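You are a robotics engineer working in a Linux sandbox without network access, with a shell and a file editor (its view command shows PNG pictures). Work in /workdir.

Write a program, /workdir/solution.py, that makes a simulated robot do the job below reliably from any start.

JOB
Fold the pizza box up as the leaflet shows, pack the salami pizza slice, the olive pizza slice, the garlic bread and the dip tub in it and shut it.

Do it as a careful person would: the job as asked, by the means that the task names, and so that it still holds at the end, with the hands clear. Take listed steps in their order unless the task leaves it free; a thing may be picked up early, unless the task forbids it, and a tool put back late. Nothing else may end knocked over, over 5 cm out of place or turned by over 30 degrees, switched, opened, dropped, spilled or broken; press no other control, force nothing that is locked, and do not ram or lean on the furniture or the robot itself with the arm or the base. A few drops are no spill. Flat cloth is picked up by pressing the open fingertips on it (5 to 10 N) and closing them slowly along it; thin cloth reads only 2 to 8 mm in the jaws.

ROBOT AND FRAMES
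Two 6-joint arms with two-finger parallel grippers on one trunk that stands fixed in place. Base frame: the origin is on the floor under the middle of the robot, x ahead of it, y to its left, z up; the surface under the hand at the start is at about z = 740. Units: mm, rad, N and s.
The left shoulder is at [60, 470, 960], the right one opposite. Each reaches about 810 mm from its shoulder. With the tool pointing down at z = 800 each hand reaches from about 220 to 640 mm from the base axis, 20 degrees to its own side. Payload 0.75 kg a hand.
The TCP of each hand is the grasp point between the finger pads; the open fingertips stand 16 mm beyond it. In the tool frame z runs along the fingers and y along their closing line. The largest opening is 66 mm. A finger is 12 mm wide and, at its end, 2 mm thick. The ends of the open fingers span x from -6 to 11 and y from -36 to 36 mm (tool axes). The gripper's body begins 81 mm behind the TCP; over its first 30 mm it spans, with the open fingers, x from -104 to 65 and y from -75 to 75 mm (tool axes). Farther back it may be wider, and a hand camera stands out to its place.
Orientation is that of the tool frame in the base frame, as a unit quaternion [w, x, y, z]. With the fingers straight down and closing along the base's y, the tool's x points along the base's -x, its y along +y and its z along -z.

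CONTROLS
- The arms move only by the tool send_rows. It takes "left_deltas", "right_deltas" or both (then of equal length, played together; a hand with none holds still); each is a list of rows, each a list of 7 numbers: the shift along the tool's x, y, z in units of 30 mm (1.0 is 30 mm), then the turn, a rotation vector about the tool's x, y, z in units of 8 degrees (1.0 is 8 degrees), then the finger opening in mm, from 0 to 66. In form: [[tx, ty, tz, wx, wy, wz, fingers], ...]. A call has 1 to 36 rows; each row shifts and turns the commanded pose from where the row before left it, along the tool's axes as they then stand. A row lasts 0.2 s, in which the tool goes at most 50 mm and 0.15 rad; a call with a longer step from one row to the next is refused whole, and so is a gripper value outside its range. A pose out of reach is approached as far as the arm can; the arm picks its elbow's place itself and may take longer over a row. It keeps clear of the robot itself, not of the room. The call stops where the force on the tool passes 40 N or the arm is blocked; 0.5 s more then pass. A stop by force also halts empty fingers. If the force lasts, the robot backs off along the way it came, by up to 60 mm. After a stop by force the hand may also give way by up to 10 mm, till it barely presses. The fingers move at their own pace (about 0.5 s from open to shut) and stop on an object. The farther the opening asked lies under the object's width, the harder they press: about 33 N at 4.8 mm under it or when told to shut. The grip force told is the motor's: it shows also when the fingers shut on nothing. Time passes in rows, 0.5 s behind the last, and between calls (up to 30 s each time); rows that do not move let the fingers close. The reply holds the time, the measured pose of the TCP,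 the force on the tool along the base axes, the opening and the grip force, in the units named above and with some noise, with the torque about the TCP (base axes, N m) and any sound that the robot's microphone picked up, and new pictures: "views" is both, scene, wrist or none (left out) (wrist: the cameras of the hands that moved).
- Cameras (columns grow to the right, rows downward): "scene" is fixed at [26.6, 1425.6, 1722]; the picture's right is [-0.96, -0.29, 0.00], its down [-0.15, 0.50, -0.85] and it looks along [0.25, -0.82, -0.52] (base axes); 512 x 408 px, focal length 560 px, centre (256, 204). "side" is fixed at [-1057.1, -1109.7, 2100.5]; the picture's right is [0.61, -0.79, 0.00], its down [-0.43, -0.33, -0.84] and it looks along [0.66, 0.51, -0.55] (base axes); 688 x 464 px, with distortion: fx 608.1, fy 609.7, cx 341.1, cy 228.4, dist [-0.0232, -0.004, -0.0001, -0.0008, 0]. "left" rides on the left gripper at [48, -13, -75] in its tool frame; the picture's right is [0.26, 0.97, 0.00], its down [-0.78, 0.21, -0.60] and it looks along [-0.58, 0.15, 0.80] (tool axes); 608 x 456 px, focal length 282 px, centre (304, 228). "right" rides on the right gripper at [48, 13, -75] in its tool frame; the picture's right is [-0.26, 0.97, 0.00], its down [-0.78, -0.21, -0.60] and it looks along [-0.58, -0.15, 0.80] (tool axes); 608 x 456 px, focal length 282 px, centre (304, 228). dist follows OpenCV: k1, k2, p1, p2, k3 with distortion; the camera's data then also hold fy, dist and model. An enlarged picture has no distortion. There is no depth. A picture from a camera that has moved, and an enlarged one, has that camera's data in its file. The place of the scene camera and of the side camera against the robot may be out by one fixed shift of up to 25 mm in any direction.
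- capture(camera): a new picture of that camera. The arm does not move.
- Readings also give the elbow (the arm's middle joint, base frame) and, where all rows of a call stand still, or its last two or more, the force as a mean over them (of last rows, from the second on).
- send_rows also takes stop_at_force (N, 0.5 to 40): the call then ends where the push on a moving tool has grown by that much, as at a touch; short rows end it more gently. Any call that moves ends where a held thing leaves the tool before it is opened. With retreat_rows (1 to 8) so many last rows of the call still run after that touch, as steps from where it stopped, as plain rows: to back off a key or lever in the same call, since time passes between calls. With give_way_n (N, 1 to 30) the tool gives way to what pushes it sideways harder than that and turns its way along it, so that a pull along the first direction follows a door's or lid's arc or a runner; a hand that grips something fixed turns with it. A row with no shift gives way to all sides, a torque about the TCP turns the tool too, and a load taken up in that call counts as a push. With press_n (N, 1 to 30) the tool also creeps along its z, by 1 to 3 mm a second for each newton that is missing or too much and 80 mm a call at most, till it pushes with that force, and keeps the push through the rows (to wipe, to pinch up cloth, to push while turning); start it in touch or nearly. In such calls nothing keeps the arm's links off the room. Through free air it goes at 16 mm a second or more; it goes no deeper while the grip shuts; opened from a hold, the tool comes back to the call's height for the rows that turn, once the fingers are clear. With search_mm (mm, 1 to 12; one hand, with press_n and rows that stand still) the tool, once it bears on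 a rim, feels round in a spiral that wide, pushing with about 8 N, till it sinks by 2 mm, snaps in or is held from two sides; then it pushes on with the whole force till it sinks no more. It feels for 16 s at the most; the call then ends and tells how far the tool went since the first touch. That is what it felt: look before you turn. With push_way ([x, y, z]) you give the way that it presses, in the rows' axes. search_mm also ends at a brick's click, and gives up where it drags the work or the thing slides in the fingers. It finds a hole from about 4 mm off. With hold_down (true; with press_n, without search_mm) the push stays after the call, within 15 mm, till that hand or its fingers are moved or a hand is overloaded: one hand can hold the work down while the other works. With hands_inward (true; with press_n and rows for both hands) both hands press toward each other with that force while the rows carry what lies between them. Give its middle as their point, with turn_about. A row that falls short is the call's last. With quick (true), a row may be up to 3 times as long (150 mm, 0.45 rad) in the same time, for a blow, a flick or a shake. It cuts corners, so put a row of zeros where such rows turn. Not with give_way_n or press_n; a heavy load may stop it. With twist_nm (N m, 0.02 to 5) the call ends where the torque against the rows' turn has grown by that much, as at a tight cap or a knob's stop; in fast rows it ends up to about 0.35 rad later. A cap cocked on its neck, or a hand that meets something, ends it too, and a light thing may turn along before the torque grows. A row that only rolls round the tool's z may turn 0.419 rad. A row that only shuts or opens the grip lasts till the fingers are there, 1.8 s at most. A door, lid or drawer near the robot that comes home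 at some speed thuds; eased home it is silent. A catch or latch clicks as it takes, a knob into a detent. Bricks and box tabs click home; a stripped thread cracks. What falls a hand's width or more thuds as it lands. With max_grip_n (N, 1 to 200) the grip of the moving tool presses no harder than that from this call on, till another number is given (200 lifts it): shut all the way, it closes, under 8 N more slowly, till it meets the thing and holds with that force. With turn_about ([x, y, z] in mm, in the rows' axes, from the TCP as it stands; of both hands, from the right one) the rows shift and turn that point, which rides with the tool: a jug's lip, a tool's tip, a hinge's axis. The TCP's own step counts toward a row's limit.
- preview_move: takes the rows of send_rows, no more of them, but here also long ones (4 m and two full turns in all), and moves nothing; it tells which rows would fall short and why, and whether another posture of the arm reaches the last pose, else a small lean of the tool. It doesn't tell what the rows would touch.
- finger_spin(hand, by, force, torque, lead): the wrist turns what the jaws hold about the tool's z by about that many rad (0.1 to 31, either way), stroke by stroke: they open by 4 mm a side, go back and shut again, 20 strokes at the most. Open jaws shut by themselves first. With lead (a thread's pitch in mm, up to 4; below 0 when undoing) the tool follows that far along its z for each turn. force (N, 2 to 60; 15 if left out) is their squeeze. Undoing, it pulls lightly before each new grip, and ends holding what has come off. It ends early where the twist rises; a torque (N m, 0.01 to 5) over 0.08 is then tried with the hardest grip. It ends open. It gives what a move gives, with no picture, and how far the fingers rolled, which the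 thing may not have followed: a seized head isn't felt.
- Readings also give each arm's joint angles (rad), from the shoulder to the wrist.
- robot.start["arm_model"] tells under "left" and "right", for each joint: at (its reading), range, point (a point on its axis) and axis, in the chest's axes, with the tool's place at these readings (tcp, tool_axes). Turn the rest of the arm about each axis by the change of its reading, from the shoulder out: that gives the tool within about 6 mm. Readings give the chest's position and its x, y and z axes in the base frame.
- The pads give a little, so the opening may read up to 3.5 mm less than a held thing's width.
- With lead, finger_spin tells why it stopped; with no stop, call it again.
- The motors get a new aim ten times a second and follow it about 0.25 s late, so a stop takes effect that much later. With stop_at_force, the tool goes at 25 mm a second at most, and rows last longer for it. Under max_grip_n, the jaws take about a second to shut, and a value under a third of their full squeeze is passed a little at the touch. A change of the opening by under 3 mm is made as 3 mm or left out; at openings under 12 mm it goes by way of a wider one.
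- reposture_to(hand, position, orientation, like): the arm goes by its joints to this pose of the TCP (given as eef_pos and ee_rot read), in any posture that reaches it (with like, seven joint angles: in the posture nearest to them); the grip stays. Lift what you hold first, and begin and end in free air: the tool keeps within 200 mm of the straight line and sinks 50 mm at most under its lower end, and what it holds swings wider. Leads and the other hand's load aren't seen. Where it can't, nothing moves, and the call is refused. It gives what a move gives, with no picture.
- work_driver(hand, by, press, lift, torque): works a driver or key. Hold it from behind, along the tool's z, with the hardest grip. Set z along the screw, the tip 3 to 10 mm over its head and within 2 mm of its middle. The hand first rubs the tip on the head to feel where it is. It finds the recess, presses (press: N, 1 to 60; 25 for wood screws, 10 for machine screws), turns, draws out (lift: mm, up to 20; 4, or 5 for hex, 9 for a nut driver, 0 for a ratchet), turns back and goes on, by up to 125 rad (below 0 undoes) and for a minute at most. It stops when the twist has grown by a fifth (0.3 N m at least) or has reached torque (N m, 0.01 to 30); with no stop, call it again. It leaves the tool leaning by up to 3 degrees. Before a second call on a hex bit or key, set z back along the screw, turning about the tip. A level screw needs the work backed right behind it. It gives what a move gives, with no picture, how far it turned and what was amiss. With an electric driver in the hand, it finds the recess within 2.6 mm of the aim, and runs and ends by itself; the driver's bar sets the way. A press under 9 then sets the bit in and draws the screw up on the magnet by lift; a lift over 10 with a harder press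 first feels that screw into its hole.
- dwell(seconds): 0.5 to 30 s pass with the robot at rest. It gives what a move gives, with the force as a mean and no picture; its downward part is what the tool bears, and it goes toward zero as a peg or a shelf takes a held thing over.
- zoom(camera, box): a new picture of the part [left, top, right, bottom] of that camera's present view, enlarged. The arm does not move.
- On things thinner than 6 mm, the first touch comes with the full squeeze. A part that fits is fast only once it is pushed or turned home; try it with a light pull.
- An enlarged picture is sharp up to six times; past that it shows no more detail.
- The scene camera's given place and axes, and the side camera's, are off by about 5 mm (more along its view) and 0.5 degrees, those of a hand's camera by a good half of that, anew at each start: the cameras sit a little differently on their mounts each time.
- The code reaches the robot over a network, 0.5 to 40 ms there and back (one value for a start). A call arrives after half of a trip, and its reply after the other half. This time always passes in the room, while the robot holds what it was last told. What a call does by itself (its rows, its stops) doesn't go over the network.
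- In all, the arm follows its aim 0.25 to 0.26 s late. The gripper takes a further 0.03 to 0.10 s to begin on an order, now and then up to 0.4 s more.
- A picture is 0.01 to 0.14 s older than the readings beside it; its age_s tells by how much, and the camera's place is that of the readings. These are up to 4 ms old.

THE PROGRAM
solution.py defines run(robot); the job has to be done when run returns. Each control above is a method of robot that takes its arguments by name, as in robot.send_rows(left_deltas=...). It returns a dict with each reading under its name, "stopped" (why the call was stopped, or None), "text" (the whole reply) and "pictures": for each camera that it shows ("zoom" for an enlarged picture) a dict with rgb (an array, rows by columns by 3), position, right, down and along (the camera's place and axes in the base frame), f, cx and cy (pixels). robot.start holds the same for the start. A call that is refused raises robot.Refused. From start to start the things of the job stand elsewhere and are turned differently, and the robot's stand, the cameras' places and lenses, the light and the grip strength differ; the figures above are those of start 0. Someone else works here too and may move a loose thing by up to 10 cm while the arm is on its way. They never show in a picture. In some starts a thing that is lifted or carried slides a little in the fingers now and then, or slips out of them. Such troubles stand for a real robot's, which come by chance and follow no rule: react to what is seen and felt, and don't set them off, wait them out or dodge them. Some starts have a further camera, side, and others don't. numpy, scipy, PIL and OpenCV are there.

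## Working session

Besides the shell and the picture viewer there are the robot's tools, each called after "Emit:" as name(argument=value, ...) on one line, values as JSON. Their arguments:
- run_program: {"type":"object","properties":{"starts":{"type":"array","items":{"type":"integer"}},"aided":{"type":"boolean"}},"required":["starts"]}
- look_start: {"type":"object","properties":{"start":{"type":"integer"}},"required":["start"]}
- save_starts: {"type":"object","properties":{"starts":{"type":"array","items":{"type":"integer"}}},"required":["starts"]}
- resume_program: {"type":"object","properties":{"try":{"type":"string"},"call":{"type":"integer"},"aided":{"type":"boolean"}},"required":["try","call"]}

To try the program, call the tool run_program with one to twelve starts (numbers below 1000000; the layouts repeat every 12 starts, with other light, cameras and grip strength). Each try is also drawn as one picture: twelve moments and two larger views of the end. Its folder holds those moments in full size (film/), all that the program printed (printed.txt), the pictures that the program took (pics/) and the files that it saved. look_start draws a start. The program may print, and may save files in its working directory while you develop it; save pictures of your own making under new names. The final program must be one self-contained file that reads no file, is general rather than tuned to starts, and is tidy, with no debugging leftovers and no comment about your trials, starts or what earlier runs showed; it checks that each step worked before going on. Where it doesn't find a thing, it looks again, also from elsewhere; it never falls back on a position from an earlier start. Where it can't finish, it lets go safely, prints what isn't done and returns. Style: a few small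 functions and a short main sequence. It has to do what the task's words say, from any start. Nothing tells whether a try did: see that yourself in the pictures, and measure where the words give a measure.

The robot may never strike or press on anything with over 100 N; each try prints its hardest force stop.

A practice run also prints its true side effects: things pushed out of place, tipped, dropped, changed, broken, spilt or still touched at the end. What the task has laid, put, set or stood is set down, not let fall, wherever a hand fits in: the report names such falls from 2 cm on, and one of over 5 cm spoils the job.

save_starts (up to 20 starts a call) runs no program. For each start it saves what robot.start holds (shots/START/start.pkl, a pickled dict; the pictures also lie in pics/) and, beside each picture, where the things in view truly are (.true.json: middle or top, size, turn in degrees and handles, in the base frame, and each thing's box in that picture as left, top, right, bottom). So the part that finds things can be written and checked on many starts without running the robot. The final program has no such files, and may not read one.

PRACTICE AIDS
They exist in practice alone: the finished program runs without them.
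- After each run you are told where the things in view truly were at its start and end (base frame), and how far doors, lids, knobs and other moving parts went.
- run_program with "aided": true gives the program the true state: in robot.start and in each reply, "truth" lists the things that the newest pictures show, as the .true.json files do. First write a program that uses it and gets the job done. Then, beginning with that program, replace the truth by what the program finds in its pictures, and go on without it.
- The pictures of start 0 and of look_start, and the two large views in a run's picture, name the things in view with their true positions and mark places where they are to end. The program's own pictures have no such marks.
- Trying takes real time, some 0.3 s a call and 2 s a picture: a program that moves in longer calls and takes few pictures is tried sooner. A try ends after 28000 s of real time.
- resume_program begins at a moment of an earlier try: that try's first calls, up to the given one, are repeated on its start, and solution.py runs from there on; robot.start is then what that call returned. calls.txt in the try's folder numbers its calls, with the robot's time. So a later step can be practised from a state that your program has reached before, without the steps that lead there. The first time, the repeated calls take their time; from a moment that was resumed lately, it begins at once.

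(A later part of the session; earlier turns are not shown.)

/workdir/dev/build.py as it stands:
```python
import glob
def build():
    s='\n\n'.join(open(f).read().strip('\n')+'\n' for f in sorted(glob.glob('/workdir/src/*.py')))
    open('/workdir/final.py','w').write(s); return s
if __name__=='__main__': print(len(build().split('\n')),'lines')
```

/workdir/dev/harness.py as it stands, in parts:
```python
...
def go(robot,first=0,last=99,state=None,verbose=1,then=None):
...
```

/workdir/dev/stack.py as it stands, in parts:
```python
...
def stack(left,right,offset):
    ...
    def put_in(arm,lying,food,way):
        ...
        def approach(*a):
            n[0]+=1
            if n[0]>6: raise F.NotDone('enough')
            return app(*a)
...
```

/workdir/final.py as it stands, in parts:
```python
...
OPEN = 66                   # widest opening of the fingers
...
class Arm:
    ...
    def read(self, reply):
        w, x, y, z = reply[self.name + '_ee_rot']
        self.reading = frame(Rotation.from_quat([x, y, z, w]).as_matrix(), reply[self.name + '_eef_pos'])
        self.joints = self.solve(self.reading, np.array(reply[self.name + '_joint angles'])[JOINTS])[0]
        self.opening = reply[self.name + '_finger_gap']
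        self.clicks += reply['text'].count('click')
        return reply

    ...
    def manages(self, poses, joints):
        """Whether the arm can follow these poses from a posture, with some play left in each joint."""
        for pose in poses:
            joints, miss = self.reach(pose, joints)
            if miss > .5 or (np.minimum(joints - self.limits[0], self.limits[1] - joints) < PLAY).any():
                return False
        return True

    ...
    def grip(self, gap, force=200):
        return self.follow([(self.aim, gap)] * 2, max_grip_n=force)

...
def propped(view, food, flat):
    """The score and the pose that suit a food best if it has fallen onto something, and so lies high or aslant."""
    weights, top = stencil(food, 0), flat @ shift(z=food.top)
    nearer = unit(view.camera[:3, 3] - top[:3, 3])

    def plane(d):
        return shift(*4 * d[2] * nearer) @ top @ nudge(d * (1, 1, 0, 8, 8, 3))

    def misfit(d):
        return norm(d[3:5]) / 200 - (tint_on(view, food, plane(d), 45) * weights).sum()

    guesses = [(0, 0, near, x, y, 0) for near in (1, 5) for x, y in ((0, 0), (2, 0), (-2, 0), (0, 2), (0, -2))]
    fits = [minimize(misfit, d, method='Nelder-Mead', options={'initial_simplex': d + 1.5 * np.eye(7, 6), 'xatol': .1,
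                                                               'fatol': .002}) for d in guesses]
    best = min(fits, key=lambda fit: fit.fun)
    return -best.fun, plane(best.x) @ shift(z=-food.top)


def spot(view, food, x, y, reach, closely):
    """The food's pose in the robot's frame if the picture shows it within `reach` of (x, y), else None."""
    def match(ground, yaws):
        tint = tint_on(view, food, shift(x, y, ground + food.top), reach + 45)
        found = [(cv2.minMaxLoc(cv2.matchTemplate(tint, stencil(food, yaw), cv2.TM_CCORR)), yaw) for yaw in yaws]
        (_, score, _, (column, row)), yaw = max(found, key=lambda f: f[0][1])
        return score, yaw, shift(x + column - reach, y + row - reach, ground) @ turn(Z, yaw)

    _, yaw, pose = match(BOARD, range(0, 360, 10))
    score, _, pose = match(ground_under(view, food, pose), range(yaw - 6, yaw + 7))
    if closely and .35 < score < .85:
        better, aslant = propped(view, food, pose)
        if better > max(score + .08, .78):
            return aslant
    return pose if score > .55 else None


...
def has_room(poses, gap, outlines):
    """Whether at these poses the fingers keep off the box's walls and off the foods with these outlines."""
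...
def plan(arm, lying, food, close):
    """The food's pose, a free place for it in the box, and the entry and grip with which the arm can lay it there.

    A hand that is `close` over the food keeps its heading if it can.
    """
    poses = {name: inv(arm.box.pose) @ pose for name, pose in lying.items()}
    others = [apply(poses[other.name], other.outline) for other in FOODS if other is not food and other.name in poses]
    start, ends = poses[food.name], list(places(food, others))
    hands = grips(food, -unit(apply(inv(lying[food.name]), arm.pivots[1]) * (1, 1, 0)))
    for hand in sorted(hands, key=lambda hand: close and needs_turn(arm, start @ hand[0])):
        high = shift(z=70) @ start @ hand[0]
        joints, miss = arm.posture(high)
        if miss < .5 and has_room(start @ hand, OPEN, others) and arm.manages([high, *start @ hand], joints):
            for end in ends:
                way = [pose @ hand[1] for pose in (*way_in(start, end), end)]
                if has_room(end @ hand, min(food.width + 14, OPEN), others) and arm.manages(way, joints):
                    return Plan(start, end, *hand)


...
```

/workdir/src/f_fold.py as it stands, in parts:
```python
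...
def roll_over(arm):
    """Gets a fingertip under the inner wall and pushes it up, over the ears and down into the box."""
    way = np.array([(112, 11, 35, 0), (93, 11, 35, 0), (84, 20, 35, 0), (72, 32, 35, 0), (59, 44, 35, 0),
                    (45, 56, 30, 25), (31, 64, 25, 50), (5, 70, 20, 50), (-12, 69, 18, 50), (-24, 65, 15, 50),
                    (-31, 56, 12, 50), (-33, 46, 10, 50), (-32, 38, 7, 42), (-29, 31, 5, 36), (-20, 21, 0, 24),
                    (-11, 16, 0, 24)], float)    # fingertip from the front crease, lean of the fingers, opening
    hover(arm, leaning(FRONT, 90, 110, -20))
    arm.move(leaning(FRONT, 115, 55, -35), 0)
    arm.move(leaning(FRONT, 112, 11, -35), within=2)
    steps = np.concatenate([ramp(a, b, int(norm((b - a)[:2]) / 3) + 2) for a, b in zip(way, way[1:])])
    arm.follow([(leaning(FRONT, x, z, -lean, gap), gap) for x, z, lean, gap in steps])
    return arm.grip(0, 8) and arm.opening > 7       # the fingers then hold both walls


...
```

Emit:
resume_program(try="115_start113", call=604, aided=true)

```text
start 113: the program ran to its end; ended at 955 s after 22 calls; force stops 0; side effects: none; picture: runs/123_start113/film.png
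truly, at the start (base frame, mm): pizza box middle [416.0, -127.0, 741.0], turned 154.0 degrees; salami pizza slice middle [603.0, 388.0, 762.0], turned -139.0 degrees; pizza box inside top [416.0, -129.0, 743.0], turned 154.0 degrees; olive pizza slice middle [539.0, 317.0, 762.0], turned 36.0 degrees; garlic bread middle [461.0, 268.0, 761.0], turned 134.0 degrees; dip tub middle [399.0, 220.0, 763.0], turned 128.0 degrees; pizza box right side middle [308.0, -75.0, 741.0], turned to 0.0 degrees (shut 90.0, open 0.0); pizza box right front ear middle [364.0, 40.0, 741.0], turned to -0.0 degrees (shut 90.0, open 0.0); pizza box front wall middle [472.0, -14.0, 741.0], turned to -0.0 degrees (shut 90.0, open 0.0); pizza box wall top middle [484.0, 10.0, 741.0], turned to -0.0 degrees (shut 90.0, open 0.0); pizza box inner wall middle [495.0, 34.0, 741.0], turned to 0.0 degrees (shut 90.0, open 0.0); pizza box right back ear middle [253.0, -187.0, 741.0], turned to 0.0 degrees (shut 90.0, open 0.0); pizza box back wall middle [361.0, -241.0, 741.0], turned to -0.0 degrees (shut 90.0, open 0.0); pizza box left side middle [525.0, -180.0, 741.0], turned to 0.0 degrees (shut 90.0, open 0.0); pizza board middle [511.0, 306.0, 746.0], turned 128.0 degrees; pizza box left front ear middle [581.0, -66.0, 741.0], turned to -0.0 degrees (shut 90.0, open 0.0)
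truly, at the end (base frame, mm): pizza box middle [394.0, -79.0, 742.0], turned 179.0 degrees; salami pizza slice middle [603.0, 388.0, 762.0], turned -139.0 degrees; pizza box inside top [394.0, -81.0, 743.0], turned 179.0 degrees; olive pizza slice middle [539.0, 317.0, 762.0], turned 36.0 degrees; garlic bread middle [461.0, 268.0, 761.0], turned 134.0 degrees; dip tub middle [399.0, 220.0, 763.0], turned 128.0 degrees; pizza box wall top middle [396.0, 19.0, 790.0], turned to 79.4 degrees (shut 90.0, open 0.0); pizza box inner wall middle [396.0, 16.0, 767.0], turned to 99.6 degrees (shut 90.0, open 0.0); pizza box front wall middle [396.0, 23.0, 766.0], turned to 89.5 degrees (shut 90.0, open 0.0); pizza box right front ear middle [328.0, 21.0, 766.0], turned to 89.6 degrees (shut 90.0, open 0.0); pizza box left front ear middle [464.0, 18.0, 766.0], turned to 89.6 degrees (shut 90.0, open 0.0); pizza box right side middle [297.0, -77.0, 766.0], turned to 88.8 degrees (shut 90.0, open 0.0); pizza box left side middle [491.0, -81.0, 766.0], turned to 88.8 degrees (shut 90.0, open 0.0); pizza box right back ear middle [322.0, -178.0, 766.0], turned to 85.4 degrees (shut 90.0, open 0.0); pizza box left back ear middle [462.0, -182.0, 766.0], turned to 84.0 degrees (shut 90.0, open 0.0); pizza box back wall middle [391.0, -205.0, 742.0], turned to -0.0 degrees (shut 90.0, open 0.0)
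truly, parts that move: pizza box right side turns from 90 (shut) to 0 (open) degrees: 0 at the start, 0 to 89.4 on the way, 88.8 at the end; pizza box right front ear turns from 90 (shut) to 0 (open) degrees: -0 at the start, -0 to 92.7 on the way, 89.6 at the end; pizza box front wall turns from 90 (shut) to 0 (open) degrees: -0 at the start, -0 to 90.5 on the way, 89.5 at the end; pizza box wall top turns from 90 (shut) to 0 (open) degrees: -0 at the start, -0 to 92.5 on the way, 79.4 at the end; pizza box inner wall turns from 90 (shut) to 0 (open) degrees: 0 at the start, 0 to 109.6 on the way, 99.6 at the end; pizza box right back ear turns from 90 (shut) to 0 (open) degrees: 0 at the start, 0 to 85.8 on the way, 85.4 at the end; pizza box back wall turns from 90 (shut) to 0 (open) degrees: -0 at the start, -2.5 to 0.8 on the way, -0 at the end; pizza box left side turns from 90 (shut) to 0 (open) degrees: 0 at the start, 0 to 89.4 on the way, 88.8 at the end

start@604 g66 c0 (391,-78,178) 0 11 16 86 84 86 84 [e0,-0,-0 h60-0]  >>611 ['stopped in row 20 (left hand): the held thing left the tool; the comma'] 
roll_over@612 True (392,-78,178) 90 81 64 88 88 93 93 
parked@615 g23 c0 (392,-81,177) 88 84 66 89 89 90 90 g26:92/63 g8:70/110 g9:71/110 g9:76/104 g9:77/104 g9:79/101 g9:79/101  >>623 ['heard: click, click'] g9:80/100 g9:80/100 g30:79/100 g30:79/100 
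click_home@626 True (394,-79,179) 90 79 100 89 89 90 90 True

end@626 g30 c2 (394,-79,179) 90 79 100 89 89 90 90
```

```bash
cd /workdir; for s in 112 114 115 116 118 120; do echo "--- $s"; tail -n +6 runs/116_start$s/log.txt | cut -c1-420 | head -12; done
```

```text
--- 112
[87+12 -310,-349 (-308,-349,12 y36 t0)] [90+12 -311,-349 (-308,-349,12 y36 t0)] MISS@51 5,-1,-10 f33,-5,-5 MISS@55 -1,-0,4 f-27,4,2 
sal@62 l-132 p-12 r0 to(50,-48 y45) True g58/2 [72+30 -239,-280 (-241,-283,30 y16 t4)] 
DROPPED (-241,-283,30 y16 t4) (-238,-283,12 y-149 t0)
[87+30 -243,-282 (-241,-283,30 y16 t4)] [88+30 -243,-282 (-241,-283,30 y16 t4)] [73+30 -239,-280 (-241,-283,30 y16 t4)] [87+30 -243,-282 (-241,-283,30 y16 t4)] [86+30 -243,-282 (-241,-283,30 y16 t4)] [73+30 -239,-280 (-241,-283,30 y16 t4)] [88+30 -243,-282 (-241,-283,30 y16 t4)] [87+30 -243,-282 (-241,-283,30 y16 t4)] [73+30 -239,-280 (-241,-283,30 y16 t4)] [88+30 -243,-282 (-241,-283,30 y16 t4)] [86+30 -243,-282 (-2
NOT DONE: enough

== fail @260 (337,20,179) 
--- 114
[89+12 -297,-212 (-295,-212,12 y-15 t0)] [89+12 -298,-212 (-295,-212,12 y-15 t0)] [84+12 -296,-209 (-295,-212,12 y-15 t0)] [87+12 -297,-209 (-295,-212,12 y-15 t0)] 
sal@82 l-132 p-18 r0 to(50,-48 y45) True g59/2 [66+21 -229,-210 (-222,-215,28 y0 t22)] 
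DROPPED (-222,-215,28 y0 t22) (-199,-223,12 y160 t0)
NOPLAN sal carry [46+0 none (-199,-223,12 y160 t0)] [50+0 none (-199,-223,12 y160 t0)] [52+0 none (-199,-223,12 y160 t0)] carry [75+12 -228,-211 (-222,-215,28 y0 t22)] [70+12 -228,-212 (-222,-215,28 y0 t22)] MISS@131 -4,3,5 f-25,11,3 
sal@131 l-132 p0 r0 to(50,-48 y45) False g66/0 [75+12 -227,-213 (-222,-215,28 y0 t22)] [74+12 -228,-212 (-222,-215,28 y0 t22)] [70+12 -228,-211 (-222,-215,28 y0 t22)] 
sal@155 l-132 p0 r0 to(50,-48 y45) True g59/1 [89+2 52,-48 (55,-47,1 y43 t4)] [85+12 -200,-227 (-200,-224,12 y160 t0)] [85+12 -200,-227 (-200,-224,12 y160 t0)] 
oli@183 l48 p0 r0 to(-30,-48 y45) True g61/2 [84+2 -31,-48 (-31,-47,1 y47 t4)] 
--- 115
[87+12 -65,-240 (-64,-236,12 y166 t0)] [88+12 -65,-239 (-64,-236,12 y166 t0)] 
sal@54 l48 p0 r0 to(50,-48 y45) True g62/2 [73+12 -192,-238 (-182,-239,27 y155 t20)] 
DROPPED (-182,-239,27 y155 t20) (-159,-226,12 y-19 t0)
NOPLAN sal carry [55+0 none (-159,-226,12 y-19 t0)] [54+0 none (-159,-226,12 y-19 t0)] [57+12 -144,-229 (-159,-226,12 y-19 t0)] [52+0 none (-159,-226,12 y-19 t0)] [56+12 -144,-229 (-159,-226,12 y-19 t0)] [51+0 none (-159,-226,12 y-19 t0)] carry [87+12 -190,-247 (-182,-239,27 y155 t20)] [82+12 -191,-249 (-182,-239,27 y155 t20)] 
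sal@113 l-132 p0 r0 to(50,-48 y45) False g37/4 [80+12 -170,-230 (-161,-227,30 y139 t24)] [74+12 -175,-227 (-161,-227,30 y139 t24)] [83+12 -171,-231 (-161,-227,30 y139 t24)] [73+12 -176,-226 (-161,-227,30 y139 t24)] [83+12 -171,-231 (-161,-227,30 y139 t24)] [73+12 -176,-226 (-161,-227,30 y139 t24)] [83+12 -170,-231 (-161,-227,30 y139 t24)] [74+12 -176,-226 (-161,-227,30 y139 t24)] [83+12 -171,-231 (-161,-227,30 y139 t
NOT DONE: enough

== fail @198 (356,37,181) 
--- 116
[63+12 -326,-251 (-321,-253,12 y6 t0)] [28+0 none (-291,-249,12 y8 t0)] [89+12 -294,-248 (-291,-249,12 y8 t0)] [90+12 -295,-247 (-291,-249,12 y8 t0)] MISS@80 -3,1,4 f2,-1,4 
sal@88 l-132 p-12 r0 to(50,-48 y45) True g58/2 [75+21 -270,-223 (-263,-225,26 y11 t19)] 
DROPPED (-263,-225,26 y11 t19) (-228,-231,12 y-179 t0)
[79+21 -269,-223 (-263,-225,26 y11 t19)] [75+21 -270,-224 (-263,-225,26 y11 t19)] 
sal@112 l-132 p-12 r0 to(50,-48 y45) True g58/2 [89+2 49,-48 (52,-47,1 y45 t4)] [83+12 -229,-235 (-227,-232,12 y180 t0)] [81+12 -228,-236 (-227,-232,12 y180 t0)] 
oli@139 l48 p0 r0 to(-30,-48 y45) True g60/2 [81+2 -33,-47 (-33,-47,1 y46 t4)] 
--- 118
[89+12 -255,-313 (-249,-318,12 y9 t0)] [90+12 -255,-313 (-249,-318,12 y9 t0)] MISS@86 2,-0,-4 f12,-3,3 MISS@90 -2,-0,4 f-20,6,2 
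sal@94 l-132 p0 r0 to(50,-48 y45) True g57/2  >>95 ['stopped in row 3 (left hand): the held thing left the tool; the comman'] bring False g0 (-237,-322,12 y6 t0) [88+12 -242,-317 (-237,-322,12 y6 t0)] 
DROPPED (-237,-322,12 y6 t0) (-156,-291,12 y-176 t0)
[88+12 -244,-318 (-237,-322,12 y6 t0)] [89+12 -242,-317 (-237,-322,12 y6 t0)] MISS@111 3,0,-2 f6,-2,3 
sal@120 l-132 p0 r0 to(50,-48 y45) True g59/2 [88+2 49,-48 (53,-45,2 y46 t4)] [85+12 -160,-294 (-155,-291,12 y-176 t0)] [82+12 -158,-293 (-155,-291,12 y-176 t0)] 
oli@148 l48 p0 r0 to(-30,-48 y45) True g60/2  >>149 ['stopped in row 10 (left hand): the held thing left the tool; the comma'] bring False g0 (-142,-211,7 y151 t12) [65+12 -144,-212 (-142,-211,7 y151 t12)] [74+12 -145,-210 (-142,-211,7 y151 t12)] [69+12 -145,-210 (-142,-211,7 y151 t12)] 
oli@171 l132 p0 r0 to(-48,-38 y-15) False g31/8 [49+0 none (-116,-197,5 y156 t17)] [55+0 none (-116,-197,5 y156 t17)] [51+0 none (-116,-197,5 y156 t17)] [52+0 none (-116,-197,5 y156 t17)] [54+0 none (-116,-197,5 y156 t17)] carry [60+12 -122,-198 (-116,-197,5 y156 t17)] [55+0 none (-116,-197,5 y156 t17)] [53+0 none (-116,-197,5 y156 t17)] [52+0 none (-116,-197,5 y156 t17)] [54+0 none (-116,-197,5 y156 t17)] carry [61+
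NOT DONE: enough

== fail @272 (344,26,179) 
--- 120
[87+12 -242,-349 (-237,-349,12 y31 t0)] [88+12 -241,-349 (-237,-349,12 y31 t0)] 
sal@89 l-132 p0 r0 to(50,-48 y45) True g58/2 [75+30 -165,-298 (-162,-303,31 y16 t5)] 
DROPPED (-162,-303,31 y16 t5) (-160,-290,12 y-154 t0)
[86+21 -168,-299 (-162,-303,31 y16 t5)] NOPLAN sal carry [31+0 none (-160,-290,12 y-154 t0)] carry [66+12 -165,-302 (-162,-303,31 y16 t5)] [66+12 -164,-301 (-162,-303,31 y16 t5)] [63+12 -170,-300 (-162,-303,31 y16 t5)] [76+12 -171,-295 (-162,-303,31 y16 t5)] [66+12 -165,-301 (-162,-303,31 y16 t5)] [66+12 -164,-300 (-162,-303,31 y16 t5)] [63+12 -170,-301 (-162,-303,31 y16 t5)] [76+12 -172,-295 (-162,-303,31 y16 t5)] [
sal@221 l132 p0 r0 to(45,-52 y60) False g20/4 [44+0 none (-123,-328,32 y28 t0)] [70+12 -131,-331 (-123,-328,32 y28 t0)] [59+12 -133,-328 (-123,-328,32 y28 t0)] [70+12 -135,-322 (-123,-328,32 y28 t0)] [70+12 -130,-331 (-123,-328,32 y28 t0)] [59+12 -133,-328 (-123,-328,32 y28 t0)] [71+12 -135,-322 (-123,-328,32 y28 t0)] [69+12 -131,-330 (-123,-328,32 y28 t0)] [58+12 -133,-328 (-123,-328,32 y28 t0)] [71+12 -135,-322 (-1
NOT DONE: enough

== fail @272 (337,28,179) 
```

```bash
cd /workdir && python3 - <<'EOF'
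p='src/f_fold.py'; s=open(p).read()
a='''(-29, 31, 5, 36), (-20, 21, 0, 24),
                    (-11, 16, 0, 24)], float)'''
assert a in s
s=s.replace(a,'''(-29, 31, 5, 36), (-20, 21, 0, 24),
                    (-16, 18, 0, 22)], float)''')
s=s.replace("return arm.grip(0, 8) and arm.opening > 7       # the fingers then hold both walls","return arm.grip(0, 8) and arm.opening > 7       # the fingers then hold both walls")
open(p,'w').write(s)
p='src/g_food.py'; s=open(p).read()
old=s[s.index("    guesses = [(0, 0, near"):s.index("    best = min(fits, key=lambda fit: fit.fun)")]
new='''    guesses = [(0, 0, 3, x, y, 0) for x, y in ((0, 0), (2, 0), (-2, 0), (0, 2), (0, -2))]
    options = [{'initial_simplex': guess + 1.5 * np.eye(7, 6), 'xatol': .1, 'fatol': .002} for guess in guesses]
    fits = [minimize(misfit, guess, method='Nelder-Mead', options=o) for guess, o in zip(guesses, options)]
'''
s=s.replace(old,new).replace("if closely and .35 < score < .85:","if closely and .35 < score < .8:")
s=s.replace("has_room(start @ hand, OPEN, others) and arm.manages([high, *start @ hand], joints):","has_room(start @ hand, OPEN - 6 * close, others) and arm.manages([high, *start @ hand], joints):")
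open(p,'w').write(s)
EOF
sed -i 's/if n\[0\]>6/if n[0]>4/' dev/stack.py
cat > solution.py <<'EOF'
import sys; sys.path.insert(0,'/workdir/dev')
from stack import *
def run(robot):
    x=round([t for t in robot.start['truth'] if t['name']=='pizza box'][0]['centre'][0])
    offset={435:(0,0,-20),447:(-20,0,10),350:(15,15,-10),399:(-30,10,0),358:(0,-25,20),426:(-10,-10,-15)}[x]
    go(robot,0,0,None,verbose=2,then=lambda l,r:stack(l,r,offset))
EOF
python3 dev/build.py; awk 'length>120' final.py
```

```text
1367 lines
        if miss < .5 and has_room(start @ hand, OPEN - 6 * close, others) and arm.manages([high, *start @ hand], joints):
```

Emit:
run_program(starts=[112,114,115,118,120], aided=true)

```text
start 112: the program ran to its end; ended at 445 s after 181 calls; force stops 0; side effects: none; picture: runs/124_start112/film.png
truly, at the start (base frame, mm): pizza box middle [435.0, -149.0, 741.0], turned 158.0 degrees; salami pizza slice middle [653.0, 363.0, 762.0], turned -145.0 degrees; pizza box inside top [435.0, -150.0, 743.0], turned 158.0 degrees; olive pizza slice middle [583.0, 298.0, 762.0], turned 30.0 degrees; garlic bread middle [500.0, 257.0, 761.0], turned 128.0 degrees; dip tub middle [434.0, 215.0, 763.0], turned 122.0 degrees; pizza box right side middle [323.0, -104.0, 741.0], turned to 0.0 degrees (shut 90.0, open 0.0); pizza box right front ear middle [371.0, 14.0, 741.0], turned to -0.0 degrees (shut 90.0, open 0.0); pizza box front wall middle [482.0, -32.0, 741.0], turned to -0.0 degrees (shut 90.0, open 0.0); pizza box wall top middle [492.0, -7.0, 741.0], turned to -0.0 degrees (shut 90.0, open 0.0); pizza box inner wall middle [502.0, 18.0, 741.0], turned to 0.0 degrees (shut 90.0, open 0.0); pizza board middle [554.0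, 290.0, 746.0], turned 122.0 degrees; pizza box right back ear middle [277.0, -220.0, 741.0], turned to 0.0 degrees (shut 90.0, open 0.0); pizza box back wall middle [388.0, -265.0, 741.0], turned to -0.0 degrees (shut 90.0, open 0.0); pizza box left side middle [547.0, -194.0, 741.0], turned to 0.0 degrees (shut 90.0, open 0.0); pizza box left front ear middle [595.0, -75.0, 741.0], turned to -0.0 degrees (shut 90.0, open 0.0)
truly, at the end (base frame, mm): pizza box middle [385.0, -132.0, 741.0], turned 161.0 degrees; salami pizza slice middle [581.0, 294.0, 780.0], turned -167.0 degrees; pizza box inside top [384.0, -134.0, 743.0], turned 161.0 degrees; olive pizza slice middle [581.0, 298.0, 762.0], turned 30.0 degrees; garlic bread middle [498.0, 257.0, 761.0], turned 128.0 degrees; dip tub middle [433.0, 215.0, 763.0], turned 122.0 degrees; pizza box right front ear middle [313.0, 28.0, 742.0], turned to 0.0 degrees (shut 90.0, open 0.0); pizza box inner wall middle [444.0, 38.0, 742.0], turned to -0.0 degrees (shut 90.0, open 0.0); pizza box wall top middle [435.0, 13.0, 742.0], turned to -0.0 degrees (shut 90.0, open 0.0); pizza box front wall middle [426.0, -13.0, 742.0], turned to 0.3 degrees (shut 90.0, open 0.0); pizza box left lid wing middle [407.0, -404.0, 741.0], turned to 0.0 degrees (shut 90.0, open 0.0); pizza box lid middle [304.0, -365.0, 741.0], turned to 0.0 degrees (shut 90.0, open 0.0); pizza box lid flap middle [265.0, -474.0, 741.0], turned to 0.0 degrees (shut 90.0, open 0.0); pizza box right side middle [271.0, -92.0, 742.0], turned to 0.1 degrees (shut 90.0, open 0.0); pizza board middle [552.0, 290.0, 746.0], turned 122.0 degrees; pizza box left back ear middle [457.0, -290.0, 742.0], turned to 0.1 degrees (shut 90.0, open 0.0)
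truly, parts that move: pizza box right side turns from 90 (shut) to 0 (open) degrees: 0 at the start, 0 to 0.1 on the way, 0.1 at the end; pizza box right front ear turns from 90 (shut) to 0 (open) degrees: -0 at the start, -0 to -0 on the way, 0 at the end; pizza box front wall turns from 90 (shut) to 0 (open) degrees: -0 at the start, -0 to 0.4 on the way, 0.3 at the end; pizza box wall top turns from 90 (shut) to 0 (open) degrees: -0 at the start, -0 to -0 on the way, -0 at the end; pizza box inner wall turns from 90 (shut) to 0 (open) degrees: 0 at the start, 0 to 0 on the way, -0 at the end; pizza box right back ear turns from 90 (shut) to 0 (open) degrees: 0 at the start, 0 to 0.1 on the way, 0.1 at the end; pizza box back wall turns from 90 (shut) to 0 (open) degrees: -0 at the start, -0 to -0 on the way, -0 at the end; pizza box left side turns from 90 (shut) to 0 (open) degrees: 0 at the start, 0 to 0.1 on the way, 0.1 at the end
NOT DONE 181 enough
656s

start 114: the program ran to its end; ended at 254 s after 143 calls; force stops 0; side effects: none; picture: runs/124_start114/film.png
truly, at the start (base frame, mm): pizza box middle [447.0, -327.0, 741.0], turned -173.0 degrees; salami pizza slice middle [643.0, 251.0, 762.0], turned 166.0 degrees; pizza box inside top [448.0, -328.0, 743.0], turned -173.0 degrees; olive pizza slice middle [548.0, 261.0, 762.0], turned -19.0 degrees; garlic bread middle [463.0, 297.0, 761.0], turned 79.0 degrees; dip tub middle [388.0, 320.0, 763.0], turned 73.0 degrees; pizza board middle [523.0, 278.0, 746.0], turned 73.0 degrees; pizza box right front ear middle [311.0, -216.0, 741.0], turned to -0.0 degrees (shut 90.0, open 0.0); pizza box inner wall middle [424.0, -148.0, 741.0], turned to 0.0 degrees (shut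 90.0, open 0.0); pizza box wall top middle [428.0, -175.0, 741.0], turned to -0.0 degrees (shut 90.0, open 0.0); pizza box front wall middle [431.0, -202.0, 741.0], turned to -0.0 degrees (shut 90.0, open 0.0); pizza box right side middle [328.0, -342.0, 741.0], turned to 0.0 degrees (shut 90.0, open 0.0); pizza box left front ear middle [550.0, -185.0, 741.0], turned to -0.0 degrees (shut 90.0, open 0.0)
truly, at the end (base frame, mm): pizza box middle [334.0, -153.0, 742.0], turned 178.0 degrees; salami pizza slice middle [301.0, 80.0, 751.0], turned -131.0 degrees; pizza box inside top [334.0, -155.0, 743.0], turned 178.0 degrees; olive pizza slice middle [388.0, 82.0, 751.0], turned -132.0 degrees; garlic bread middle [463.0, 297.0, 761.0], turned 79.0 degrees; dip tub middle [388.0, 320.0, 763.0], turned 73.0 degrees; pizza box inner wall middle [340.0, 27.0, 742.0], turned to -0.1 degrees (shut 90.0, open 0.0); pizza box wall top middle [339.0, 0.0, 742.0], turned to -0.1 degrees (shut 90.0, open 0.0); pizza box front wall middle [338.0, -27.0, 742.0], turned to 0.0 degrees (shut 90.0, open 0.0); pizza board middle [523.0, 278.0, 746.0], turned 73.0 degrees; pizza box lid middle [325.0, -399.0, 741.0], turned to 0.1 degrees (shut 90.0, open 0.0); pizza box left front ear middle [459.0, -30.0, 742.0], turned to 0.0 degrees (shut 90.0, open 0.0); pizza box left lid wing middle [436.0, -406.0, 742.0], turned to 0.6 degrees (shut 90.0, open 0.0); pizza box right front ear middle [218.0, -21.0, 742.0], turned to 0.0 degrees (shut 90.0, open 0.0); pizza box lid flap middle [321.0, -515.0, 742.0], turned to 0.3 degrees (shut 90.0, open 0.0); pizza box right lid wing middle [214.0, -399.0, 742.0], turned to 0.2 degrees (shut 90.0, open 0.0)
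truly, parts that move: pizza box right front ear turns from 90 (shut) to 0 (open) degrees: -0 at the start, -0 to -0 on the way, 0 at the end; pizza box inner wall turns from 90 (shut) to 0 (open) degrees: 0 at the start, -0.1 to 0 on the way, -0.1 at the end; pizza box wall top turns from 90 (shut) to 0 (open) degrees: -0 at the start, -0.1 to -0 on the way, -0.1 at the end; pizza box front wall turns from 90 (shut) to 0 (open) degrees: -0 at the start, -0 to -0 on the way, 0 at the end; pizza box right side turns from 90 (shut) to 0 (open) degrees: 0 at the start, 0 to 0.1 on the way, 0.1 at the end; pizza box left front ear turns from 90 (shut) to 0 (open) degrees: -0 at the start, -0 to -0 on the way, 0 at the end; pizza box right back ear turns from 90 (shut) to 0 (open) degrees: 0 at the start, 0 to 0.2 on the way, 0.2 at the end; pizza box left side turns from 90 (shut) to 0 (open) degrees: 0 at the start, 0 to 0.2 on the way, 0.2 at the end
DONE
385s

start 115: the program ran to its end; ended at 388 s after 165 calls; force stops 0; side effects: none; picture: runs/124_start115/film.png
truly, at the start (base frame, mm): pizza box middle [350.0, -73.0, 741.0], turned 171.0 degrees; salami pizza slice middle [418.0, 274.0, 762.0], turned -13.0 degrees; pizza box inside top [350.0, -74.0, 743.0], turned 171.0 degrees; olive pizza slice middle [513.0, 265.0, 762.0], turned 162.0 degrees; garlic bread middle [598.0, 231.0, 761.0], turned -100.0 degrees; dip tub middle [673.0, 209.0, 763.0], turned -106.0 degrees; pizza box right side middle [231.0, -54.0, 741.0], turned to 0.0 degrees (shut 90.0, open 0.0); pizza box right front ear middle [250.0, 72.0, 741.0], turned to -0.0 degrees (shut 90.0, open 0.0); pizza box front wall middle [369.0, 52.0, 741.0], turned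 to -0.0 degrees (shut 90.0, open 0.0); pizza box right back ear middle [212.0, -178.0, 741.0], turned to 0.0 degrees (shut 90.0, open 0.0); pizza box back wall middle [331.0, -197.0, 741.0], turned to -0.0 degrees (shut 90.0, open 0.0); pizza box wall top middle [373.0, 79.0, 741.0], turned to -0.0 degrees (shut 90.0, open 0.0); pizza box inner wall middle [377.0, 105.0, 741.0], turned to 0.0 degrees (shut 90.0, open 0.0); pizza box left side middle [469.0, -91.0, 741.0], turned to 0.0 degrees (shut 90.0, open 0.0); pizza board middle [538.0, 249.0, 746.0], turned -106.0 degrees; pizza box left front ear middle [488.0, 35.0, 741.0], turned to -0.0 degrees (shut 90.0, open 0.0)
truly, at the end (base frame, mm): pizza box middle [375.0, -163.0, 741.0], turned 170.0 degrees; salami pizza slice middle [470.0, 286.0, 779.0], turned -60.0 degrees; pizza box inside top [374.0, -164.0, 743.0], turned 170.0 degrees; olive pizza slice middle [474.0, 248.0, 762.0], turned -170.0 degrees; garlic bread middle [598.0, 231.0, 761.0], turned -100.0 degrees; dip tub middle [673.0, 209.0, 763.0], turned -106.0 degrees; pizza box inner wall middle [407.0, 15.0, 742.0], turned to 0.0 degrees (shut 90.0, open 0.0); pizza box wall top middle [402.0, -12.0, 742.0], turned to 0.0 degrees (shut 90.0, open 0.0); pizza box right front ear middle [279.0, -15.0, 742.0], turned to 0.2 degrees (shut 90.0, open 0.0); pizza board middle [538.0, 249.0, 746.0], turned -106.0 degrees; pizza box front wall middle [397.0, -39.0, 742.0], turned to 0.1 degrees (shut 90.0, open 0.0); pizza box lid middle [330.0, -405.0, 742.0], turned to -0.0 degrees (shut 90.0, open 0.0); pizza box left lid wing middle [439.0, -428.0, 742.0], turned to 0.0 degrees (shut 90.0, open 0.0); pizza box lid flap middle [309.0, -519.0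, 741.0], turned to 0.0 degrees (shut 90.0, open 0.0); pizza box back wall middle [352.0, -286.0, 742.0], turned to 0.0 degrees (shut 90.0, open 0.0); pizza box right lid wing middle [221.0, -388.0, 742.0], turned to 0.0 degrees (shut 90.0, open 0.0)
truly, parts that move: pizza box right side turns from 90 (shut) to 0 (open) degrees: 0 at the start, 0 to 0.4 on the way, 0.4 at the end; pizza box right front ear turns from 90 (shut) to 0 (open) degrees: -0 at the start, -0 to 0.2 on the way, 0.2 at the end; pizza box front wall turns from 90 (shut) to 0 (open) degrees: -0 at the start, -0 to 0.1 on the way, 0.1 at the end; pizza box right back ear turns from 90 (shut) to 0 (open) degrees: 0 at the start, 0 to 0.3 on the way, 0.3 at the end; pizza box back wall turns from 90 (shut) to 0 (open) degrees: -0 at the start, -0 to -0 on the way, 0 at the end; pizza box wall top turns from 90 (shut) to 0 (open) degrees: -0 at the start, -0 to -0 on the way, 0 at the end; pizza box inner wall turns from 90 (shut) to 0 (open) degrees: 0 at the start, 0 to 0 on the way, 0 at the end; pizza box left side turns from 90 (shut) to 0 (open) degrees: 0 at the start, 0 to 0.3 on the way, 0.3 at the end
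NOT DONE 165 enough
583s

start 118: the program ran to its end; ended at 306 s after 158 calls; force stops 0; side effects: olive pizza was dropped, not set down; olive pizza slice was let fall 8 cm into its place; picture: runs/124_start118/film.png
truly, at the start (base frame, mm): pizza box middle [358.0, -57.0, 741.0], turned -162.0 degrees; salami pizza slice middle [601.0, 338.0, 762.0], turned -172.0 degrees; pizza box inside top [358.0, -59.0, 743.0], turned -162.0 degrees; olive pizza slice middle [509.0, 312.0, 762.0], turned 3.0 degrees; garlic bread middle [417.0, 313.0, 761.0], turned 101.0 degrees; dip tub middle [339.0, 307.0, 763.0], turned 95.0 degrees; pizza box front wall middle [318.0, 62.0, 741.0], turned to -0.0 degrees (shut 90.0, open 0.0); pizza box wall top middle [309.0, 88.0, 741.0], turned to 0.0 degrees (shut 90.0, open 0.0); pizza box left side middle [472.0, -19.0, 741.0], turned to 0.0 degrees (shut 90.0, open 0.0); pizza box inner wall middle [301.0, 113.0, 741.0], turned to 0.0 degrees (shut 90.0, open 0.0); pizza box left front ear middle [432.0, 102.0, 741.0], turned to -0.0 degrees (shut 90.0, open 0.0); pizza box right side middle [243.0, -96.0, 741.0], turned to 0.0 degrees (shut 90.0, open 0.0); pizza box right front ear middle [203.0, 25.0, 741.0], turned to -0.0 degrees (shut 90.0, open 0.0); pizza box back wall middle [398.0, -177.0, 741.0], turned to -0.0 degrees (shut 90.0, open 0.0); pizza board middle [479.0, 319.0, 746.0], turned 95.0 degrees; pizza box left back ear middle [512.0, -138.0, 741.0], turned to 0.0 degrees (shut 90.0, open 0.0)
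truly, at the end (base frame, mm): pizza box middle [340.0, -150.0, 742.0], turned -178.0 degrees; salami pizza slice middle [293.0, 73.0, 752.0], turned -138.0 degrees; pizza box inside top [340.0, -151.0, 743.0], turned -178.0 degrees; olive pizza slice middle [395.0, 128.0, 750.0], turned -107.0 degrees; garlic bread middle [417.0, 313.0, 761.0], turned 101.0 degrees; dip tub middle [339.0, 307.0, 763.0], turned 95.0 degrees; pizza box inner wall middle [334.0, 30.0, 742.0], turned to -0.0 degrees (shut 90.0, open 0.0); pizza box wall top middle [335.0, 3.0, 742.0], turned to -0.0 degrees (shut 90.0, open 0.0); pizza box front wall middle [336.0, -24.0, 742.0], turned to -0.1 degrees (shut 90.0, open 0.0); pizza box left front ear middle [456.0, -18.0, 742.0], turned to 0.1 degrees (shut 90.0, open 0.0); pizza board middle [479.0, 319.0, 746.0], turned 95.0 degrees; pizza box lid middle [348.0, -396.0, 741.0], turned to 0.0 degrees (shut 90.0, open 0.0); pizza box right front ear middle [215.0, -26.0, 742.0], turned to 0.0 degrees (shut 90.0, open 0.0); pizza box lid flap middle [352.0, -512.0, 742.0], turned to 0.2 degrees (shut 90.0, open 0.0); pizza box left lid wing middle [459.0, -395.0, 742.0], turned to 0.4 degrees (shut 90.0, open 0.0); pizza box right lid wing middle [237.0, -403.0, 742.0], turned to 0.3 degrees (shut 90.0, open 0.0)
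truly, parts that move: pizza box front wall turns from 90 (shut) to 0 (open) degrees: -0 at the start, -0.1 to 0.1 on the way, -0.1 at the end; pizza box wall top turns from 90 (shut) to 0 (open) degrees: 0 at the start, 0 to 0 on the way, -0 at the end; pizza box left side turns from 90 (shut) to 0 (open) degrees: 0 at the start, 0 to 0.1 on the way, 0.1 at the end; pizza box inner wall turns from 90 (shut) to 0 (open) degrees: 0 at the start, 0 to 0 on the way, -0 at the end; pizza box left front ear turns from 90 (shut) to 0 (open) degrees: -0 at the start, -0 to 0.1 on the way, 0.1 at the end; pizza box right side turns from 90 (shut) to 0 (open) degrees: 0 at the start, 0 to 0.2 on the way, 0.2 at the end; pizza box right front ear turns from 90 (shut) to 0 (open) degrees: -0 at the start, -0 to -0 on the way, 0 at the end; pizza box back wall turns from 90 (shut) to 0 (open) degrees: -0 at the start, -0.1 to 0.1 on the way, 0 at the end
NOT DONE 158 enough
439s

start 120: the program ran to its end; ended at 374 s after 189 calls; force stops 0; side effects: salami pizza broken; picture: runs/124_start120/film.png
truly, at the start (base frame, mm): pizza box middle [426.0, -43.0, 741.0], turned -160.0 degrees; salami pizza slice middle [577.0, 375.0, 762.0], turned -150.0 degrees; pizza box inside top [427.0, -45.0, 743.0], turned -160.0 degrees; olive pizza slice middle [501.0, 317.0, 762.0], turned 25.0 degrees; garlic bread middle [415.0, 284.0, 761.0], turned 123.0 degrees; dip tub middle [346.0, 249.0, 763.0], turned 117.0 degrees; pizza box right side middle [313.0, -85.0, 741.0], turned to 0.0 degrees (shut 90.0, open 0.0); pizza board middle [472.0, 312.0, 746.0], turned 117.0 degrees; pizza box right front ear middle [269.0, 35.0, 741.0], turned to -0.0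 degrees (shut 90.0, open 0.0); pizza box front wall middle [383.0, 75.0, 741.0], turned to -0.0 degrees (shut 90.0, open 0.0); pizza box wall top middle [373.0, 100.0, 741.0], turned to 0.0 degrees (shut 90.0, open 0.0); pizza box right back ear middle [357.0, -203.0, 741.0], turned to 0.0 degrees (shut 90.0, open 0.0); pizza box inner wall middle [364.0, 126.0, 741.0], turned to 0.0 degrees (shut 90.0, open 0.0); pizza box back wall middle [470.0, -162.0, 741.0], turned to -0.0 degrees (shut 90.0, open 0.0); pizza box left side middle [540.0, -2.0, 741.0], turned to 0.0 degrees (shut 90.0, open 0.0); pizza box left front ear middle [495.0, 118.0, 741.0], turned to -0.0 degrees (shut 90.0, open 0.0)
truly, at the end (base frame, mm): pizza box middle [355.0, -149.0, 741.0], turned 177.0 degrees; salami pizza slice middle [519.0, 319.0, 779.0], turned -156.0 degrees; pizza box inside top [355.0, -151.0, 743.0], turned 177.0 degrees; olive pizza slice middle [494.0, 316.0, 762.0], turned 18.0 degrees; garlic bread middle [423.0, 280.0, 761.0], turned 123.0 degrees; dip tub middle [354.0, 245.0, 763.0], turned 117.0 degrees; pizza box inner wall middle [364.0, 31.0, 742.0], turned to 0.0 degrees (shut 90.0, open 0.0); pizza box wall top middle [363.0, 4.0, 742.0], turned to 0.0 degrees (shut 90.0, open 0.0); pizza box front wall middle [361.0, -24.0, 742.0], turned to 0.0 degrees (shut 90.0, open 0.0); pizza box right front ear middle [241.0, -15.0, 742.0], turned to 0.0 degrees (shut 90.0, open 0.0); pizza board middle [480.0, 308.0, 746.0], turned 117.0 degrees; pizza box lid middle [341.0, -395.0, 741.0], turned to -0.0 degrees (shut 90.0, open 0.0); pizza box left lid wing middle [452.0, -404.0, 742.0], turned to 0.6 degrees (shut 90.0, open 0.0); pizza box lid flap middle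 [335.0, -511.0, 742.0], turned to 0.3 degrees (shut 90.0, open 0.0); pizza box left front ear middle [482.0, -28.0, 742.0], turned to 0.2 degrees (shut 90.0, open 0.0); pizza box right lid wing middle [231.0, -392.0, 742.0], turned to 0.3 degrees (shut 90.0, open 0.0)
truly, parts that move: pizza box right side turns from 90 (shut) to 0 (open) degrees: 0 at the start, 0 to 0.2 on the way, 0.1 at the end; pizza box right front ear turns from 90 (shut) to 0 (open) degrees: -0 at the start, -0 to -0 on the way, 0 at the end; pizza box front wall turns from 90 (shut) to 0 (open) degrees: -0 at the start, -0 to 0.1 on the way, 0 at the end; pizza box wall top turns from 90 (shut) to 0 (open) degrees: 0 at the start, 0 to 0 on the way, 0 at the end; pizza box right back ear turns from 90 (shut) to 0 (open) degrees: 0 at the start, -0.1 to 0.1 on the way, -0.1 at the end; pizza box inner wall turns from 90 (shut) to 0 (open) degrees: 0 at the start, 0 to 0 on the way, 0 at the end; pizza box back wall turns from 90 (shut) to 0 (open) degrees: -0 at the start, -0.1 to 0.1 on the way, -0 at the end; pizza box left side turns from 90 (shut) to 0 (open) degrees: 0 at the start, 0 to 0.3 on the way, 0.3 at the end
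NOT DONE 189 enough
558s
```

```bash
cd /workdir; for s in 112 114 115 118 120; do echo "--- $s"; tail -n +7 runs/124_start$s/log.txt | cut -c1-520 | head -12; done
```

```text
--- 112
sal@59 l-132 p-12 r0 to(50,-48 y45) True g58/3 [0+37 -235,-278 (-237,-279,30 y14 t8)] 
DROPPED (-237,-279,30 y14 t8) (-237,-283,12 y-149 t0)
[0+26 -240,-277 (-237,-279,30 y14 t8)] [0+38 -235,-278 (-237,-279,30 y14 t8)] [0+25 -240,-277 (-237,-279,30 y14 t8)] [0+38 -235,-278 (-237,-279,30 y14 t8)] [0+25 -240,-277 (-237,-279,30 y14 t8)] [0+38 -235,-278 (-237,-279,30 y14 t8)] [0+25 -240,-277 (-237,-279,30 y14 t8)] [0+38 -235,-278 (-237,-279,30 y14 t8)] [0+26 -240,-278 (-237,-279,30 y14 t8)] [0+38 -235,-279 (-237,-279,30 y14 t8)] [0+24 -240,-277 (-237,-279,30 y14 t8)] [0+28 -239,-278 (-237,-279,30 y14 t8)] [0+37 -235,-278 (-237,-279,30 y14 t8)] carry [34+0 n
NOT DONE: enough

== fail @181 (337,21,179) 
--- 114
sal@82 l-48 p-18 r0 to(45,-52 y60) True g59/2 [0+25 -223,-217 (-222,-212,27 y3 t21)] 
DROPPED (-222,-212,27 y3 t21) (-200,-223,12 y160 t0)
[0+25 -221,-214 (-222,-212,27 y3 t21)] [0+26 -222,-213 (-222,-212,27 y3 t21)] 
sal@104 l-132 p-18 r0 to(50,-48 y45) True g61/2 [81+2 46,-47 (50,-45,1 y48 t4)] [83+12 -199,-226 (-200,-223,12 y160 t0)] [84+12 -200,-226 (-200,-223,12 y160 t0)] 
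oli@130 l48 p0 r0 to(-30,-48 y45) True g60/2 [80+2 -38,-46 (-37,-46,1 y47 t4)] 
--- 115
sal@53 l48 p0 r0 to(50,-48 y45) True g60/2 [0+25 -186,-247 (-186,-239,26 y156 t19)] 
DROPPED (-186,-239,26 y156 t19) (-162,-225,12 y-19 t0)
[0+29 -192,-241 (-186,-239,26 y156 t19)] [83+12 -186,-245 (-186,-239,26 y156 t19)] [84+12 -192,-248 (-186,-239,26 y156 t19)] [0+24 -181,-243 (-186,-239,26 y156 t19)] [84+12 -190,-247 (-186,-239,26 y156 t19)] [0+25 -181,-242 (-186,-239,26 y156 t19)] [83+12 -187,-244 (-186,-239,26 y156 t19)] [84+12 -193,-248 (-186,-239,26 y156 t19)] [0+24 -182,-243 (-186,-239,26 y156 t19)] [84+12 -190,-248 (-186,-239,26 y156 t19)] [87+12 -192,-248 (-186,-239,26 y156 t19)] [84+12 -192,-249 (-186,-239,26 y156 t19)] 
sal@98 l-132 p0 r-4 to(54,-43 y30) False g42/2 [83+12 -174,-233 (-169,-225,30 y149 t24)] NOPLAN sal carry [43+0 none (-152,-220,12 y-12 t0)] carry [0+18 -174,-229 (-169,-225,30 y149 t24)] [81+12 -174,-232 (-169,-225,30 y149 t24)] [0+17 -175,-229 (-169,-225,30 y149 t24)] [81+12 -170,-233 (-169,-225,30 y149 t24)] [0+21 -171,-231 (-169,-225,30 y149 t24)] [84+12 -175,-233 (-169,-225,30 y149 t24)] [0+24 -171,-231 (-169,-225,30 y149 t24)] 
sal@158 l-132 p0 r0 to(50,-48 y45) False g6/0 [56+12 -134,-263 (-119,-247,29 y119 t29)] 
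NOT DONE: enough

== fail @165 (355,37,181) 
--- 118
sal@83 l-132 p0 r0 to(50,-48 y45) True g60/2 [0+30 -154,-311 (-151,-312,32 y30 t6)] 
DROPPED (-151,-312,32 y30 t6) (-161,-288,12 y-176 t0)
[0+33 -158,-310 (-151,-312,32 y30 t6)] [0+28 -157,-312 (-151,-312,32 y30 t6)] [0+36 -158,-307 (-151,-312,32 y30 t6)] [0+29 -156,-312 (-151,-312,32 y30 t6)] [0+33 -157,-309 (-151,-312,32 y30 t6)] [0+28 -156,-311 (-151,-312,32 y30 t6)] [0+28 -152,-311 (-151,-312,32 y30 t6)] [0+27 -152,-310 (-151,-312,32 y30 t6)] 
sal@118 l132 p0 r-4 to(50,-48 y45) True g60/2 [89+2 49,-46 (51,-46,2 y43 t4)] [84+12 -163,-293 (-161,-288,12 y-176 t0)] [83+12 -161,-292 (-161,-288,12 y-176 t0)] 
oli@146 l48 p0 r0 to(-30,-48 y45) True g60/2  >>147 ['stopped in row 22 (left hand): the held thing left the tool; the comma'] bring False g0 (-50,-102,0 y74 t0) [82+2 -52,-103 (-50,-102,0 y74 t0)] NOPLAN oli carry NOPLAN oli carry 
NOT DONE: enough

== fail @158 (343,26,179) 
--- 120
sal@94 l-132 p0 r0 to(50,-48 y45) True g60/2 [0+36 -164,-302 (-166,-302,31 y15 t5)] 
DROPPED (-166,-302,31 y15 t5) (-162,-290,12 y-155 t0)
[0+26 -168,-302 (-166,-302,31 y15 t5)] [0+28 -167,-301 (-166,-302,31 y15 t5)] [0+36 -157,-299 (-166,-302,31 y15 t5)] [0+26 -166,-298 (-166,-302,31 y15 t5)] [0+36 -164,-303 (-166,-302,31 y15 t5)] [79+12 -171,-302 (-166,-302,31 y15 t5)] NOPLAN sal carry [35+0 none (-162,-290,12 y-155 t0)] carry [0+38 -160,-302 (-166,-302,31 y15 t5)] [0+39 -159,-303 (-166,-302,31 y15 t5)] [0+37 -160,-303 (-166,-302,31 y15 t5)] MISS@154 3,-1,-5 f23,-8,-5 MISS@158 -2,2,5 f11,-5,17 
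sal@158 l132 p-6 r0 to(45,-52 y60) False g66/0 [80+12 -175,-295 (-172,-296,29 y23 t34)] [0+14 -171,-298 (-172,-296,29 y23 t34)] [0+16 -169,-299 (-172,-296,29 y23 t34)] MISS@178 -4,1,6 f10,-1,17 
sal@178 l-132 p-6 r0 to(50,-48 y45) False g65/0  >>181 ['left hand out of reach, approached as far as the arm can: row 1 (row 1'] MISS@182 -2,0,13 f-25,12,18  >>183 ['left hand out of reach, approached as far as the arm can: row 1 (row 1'] [0+13 -177,-296 (-180,-292,29 y24 t34)] 
NOT DONE: enough

== fail @189 (337,29,180) 
```

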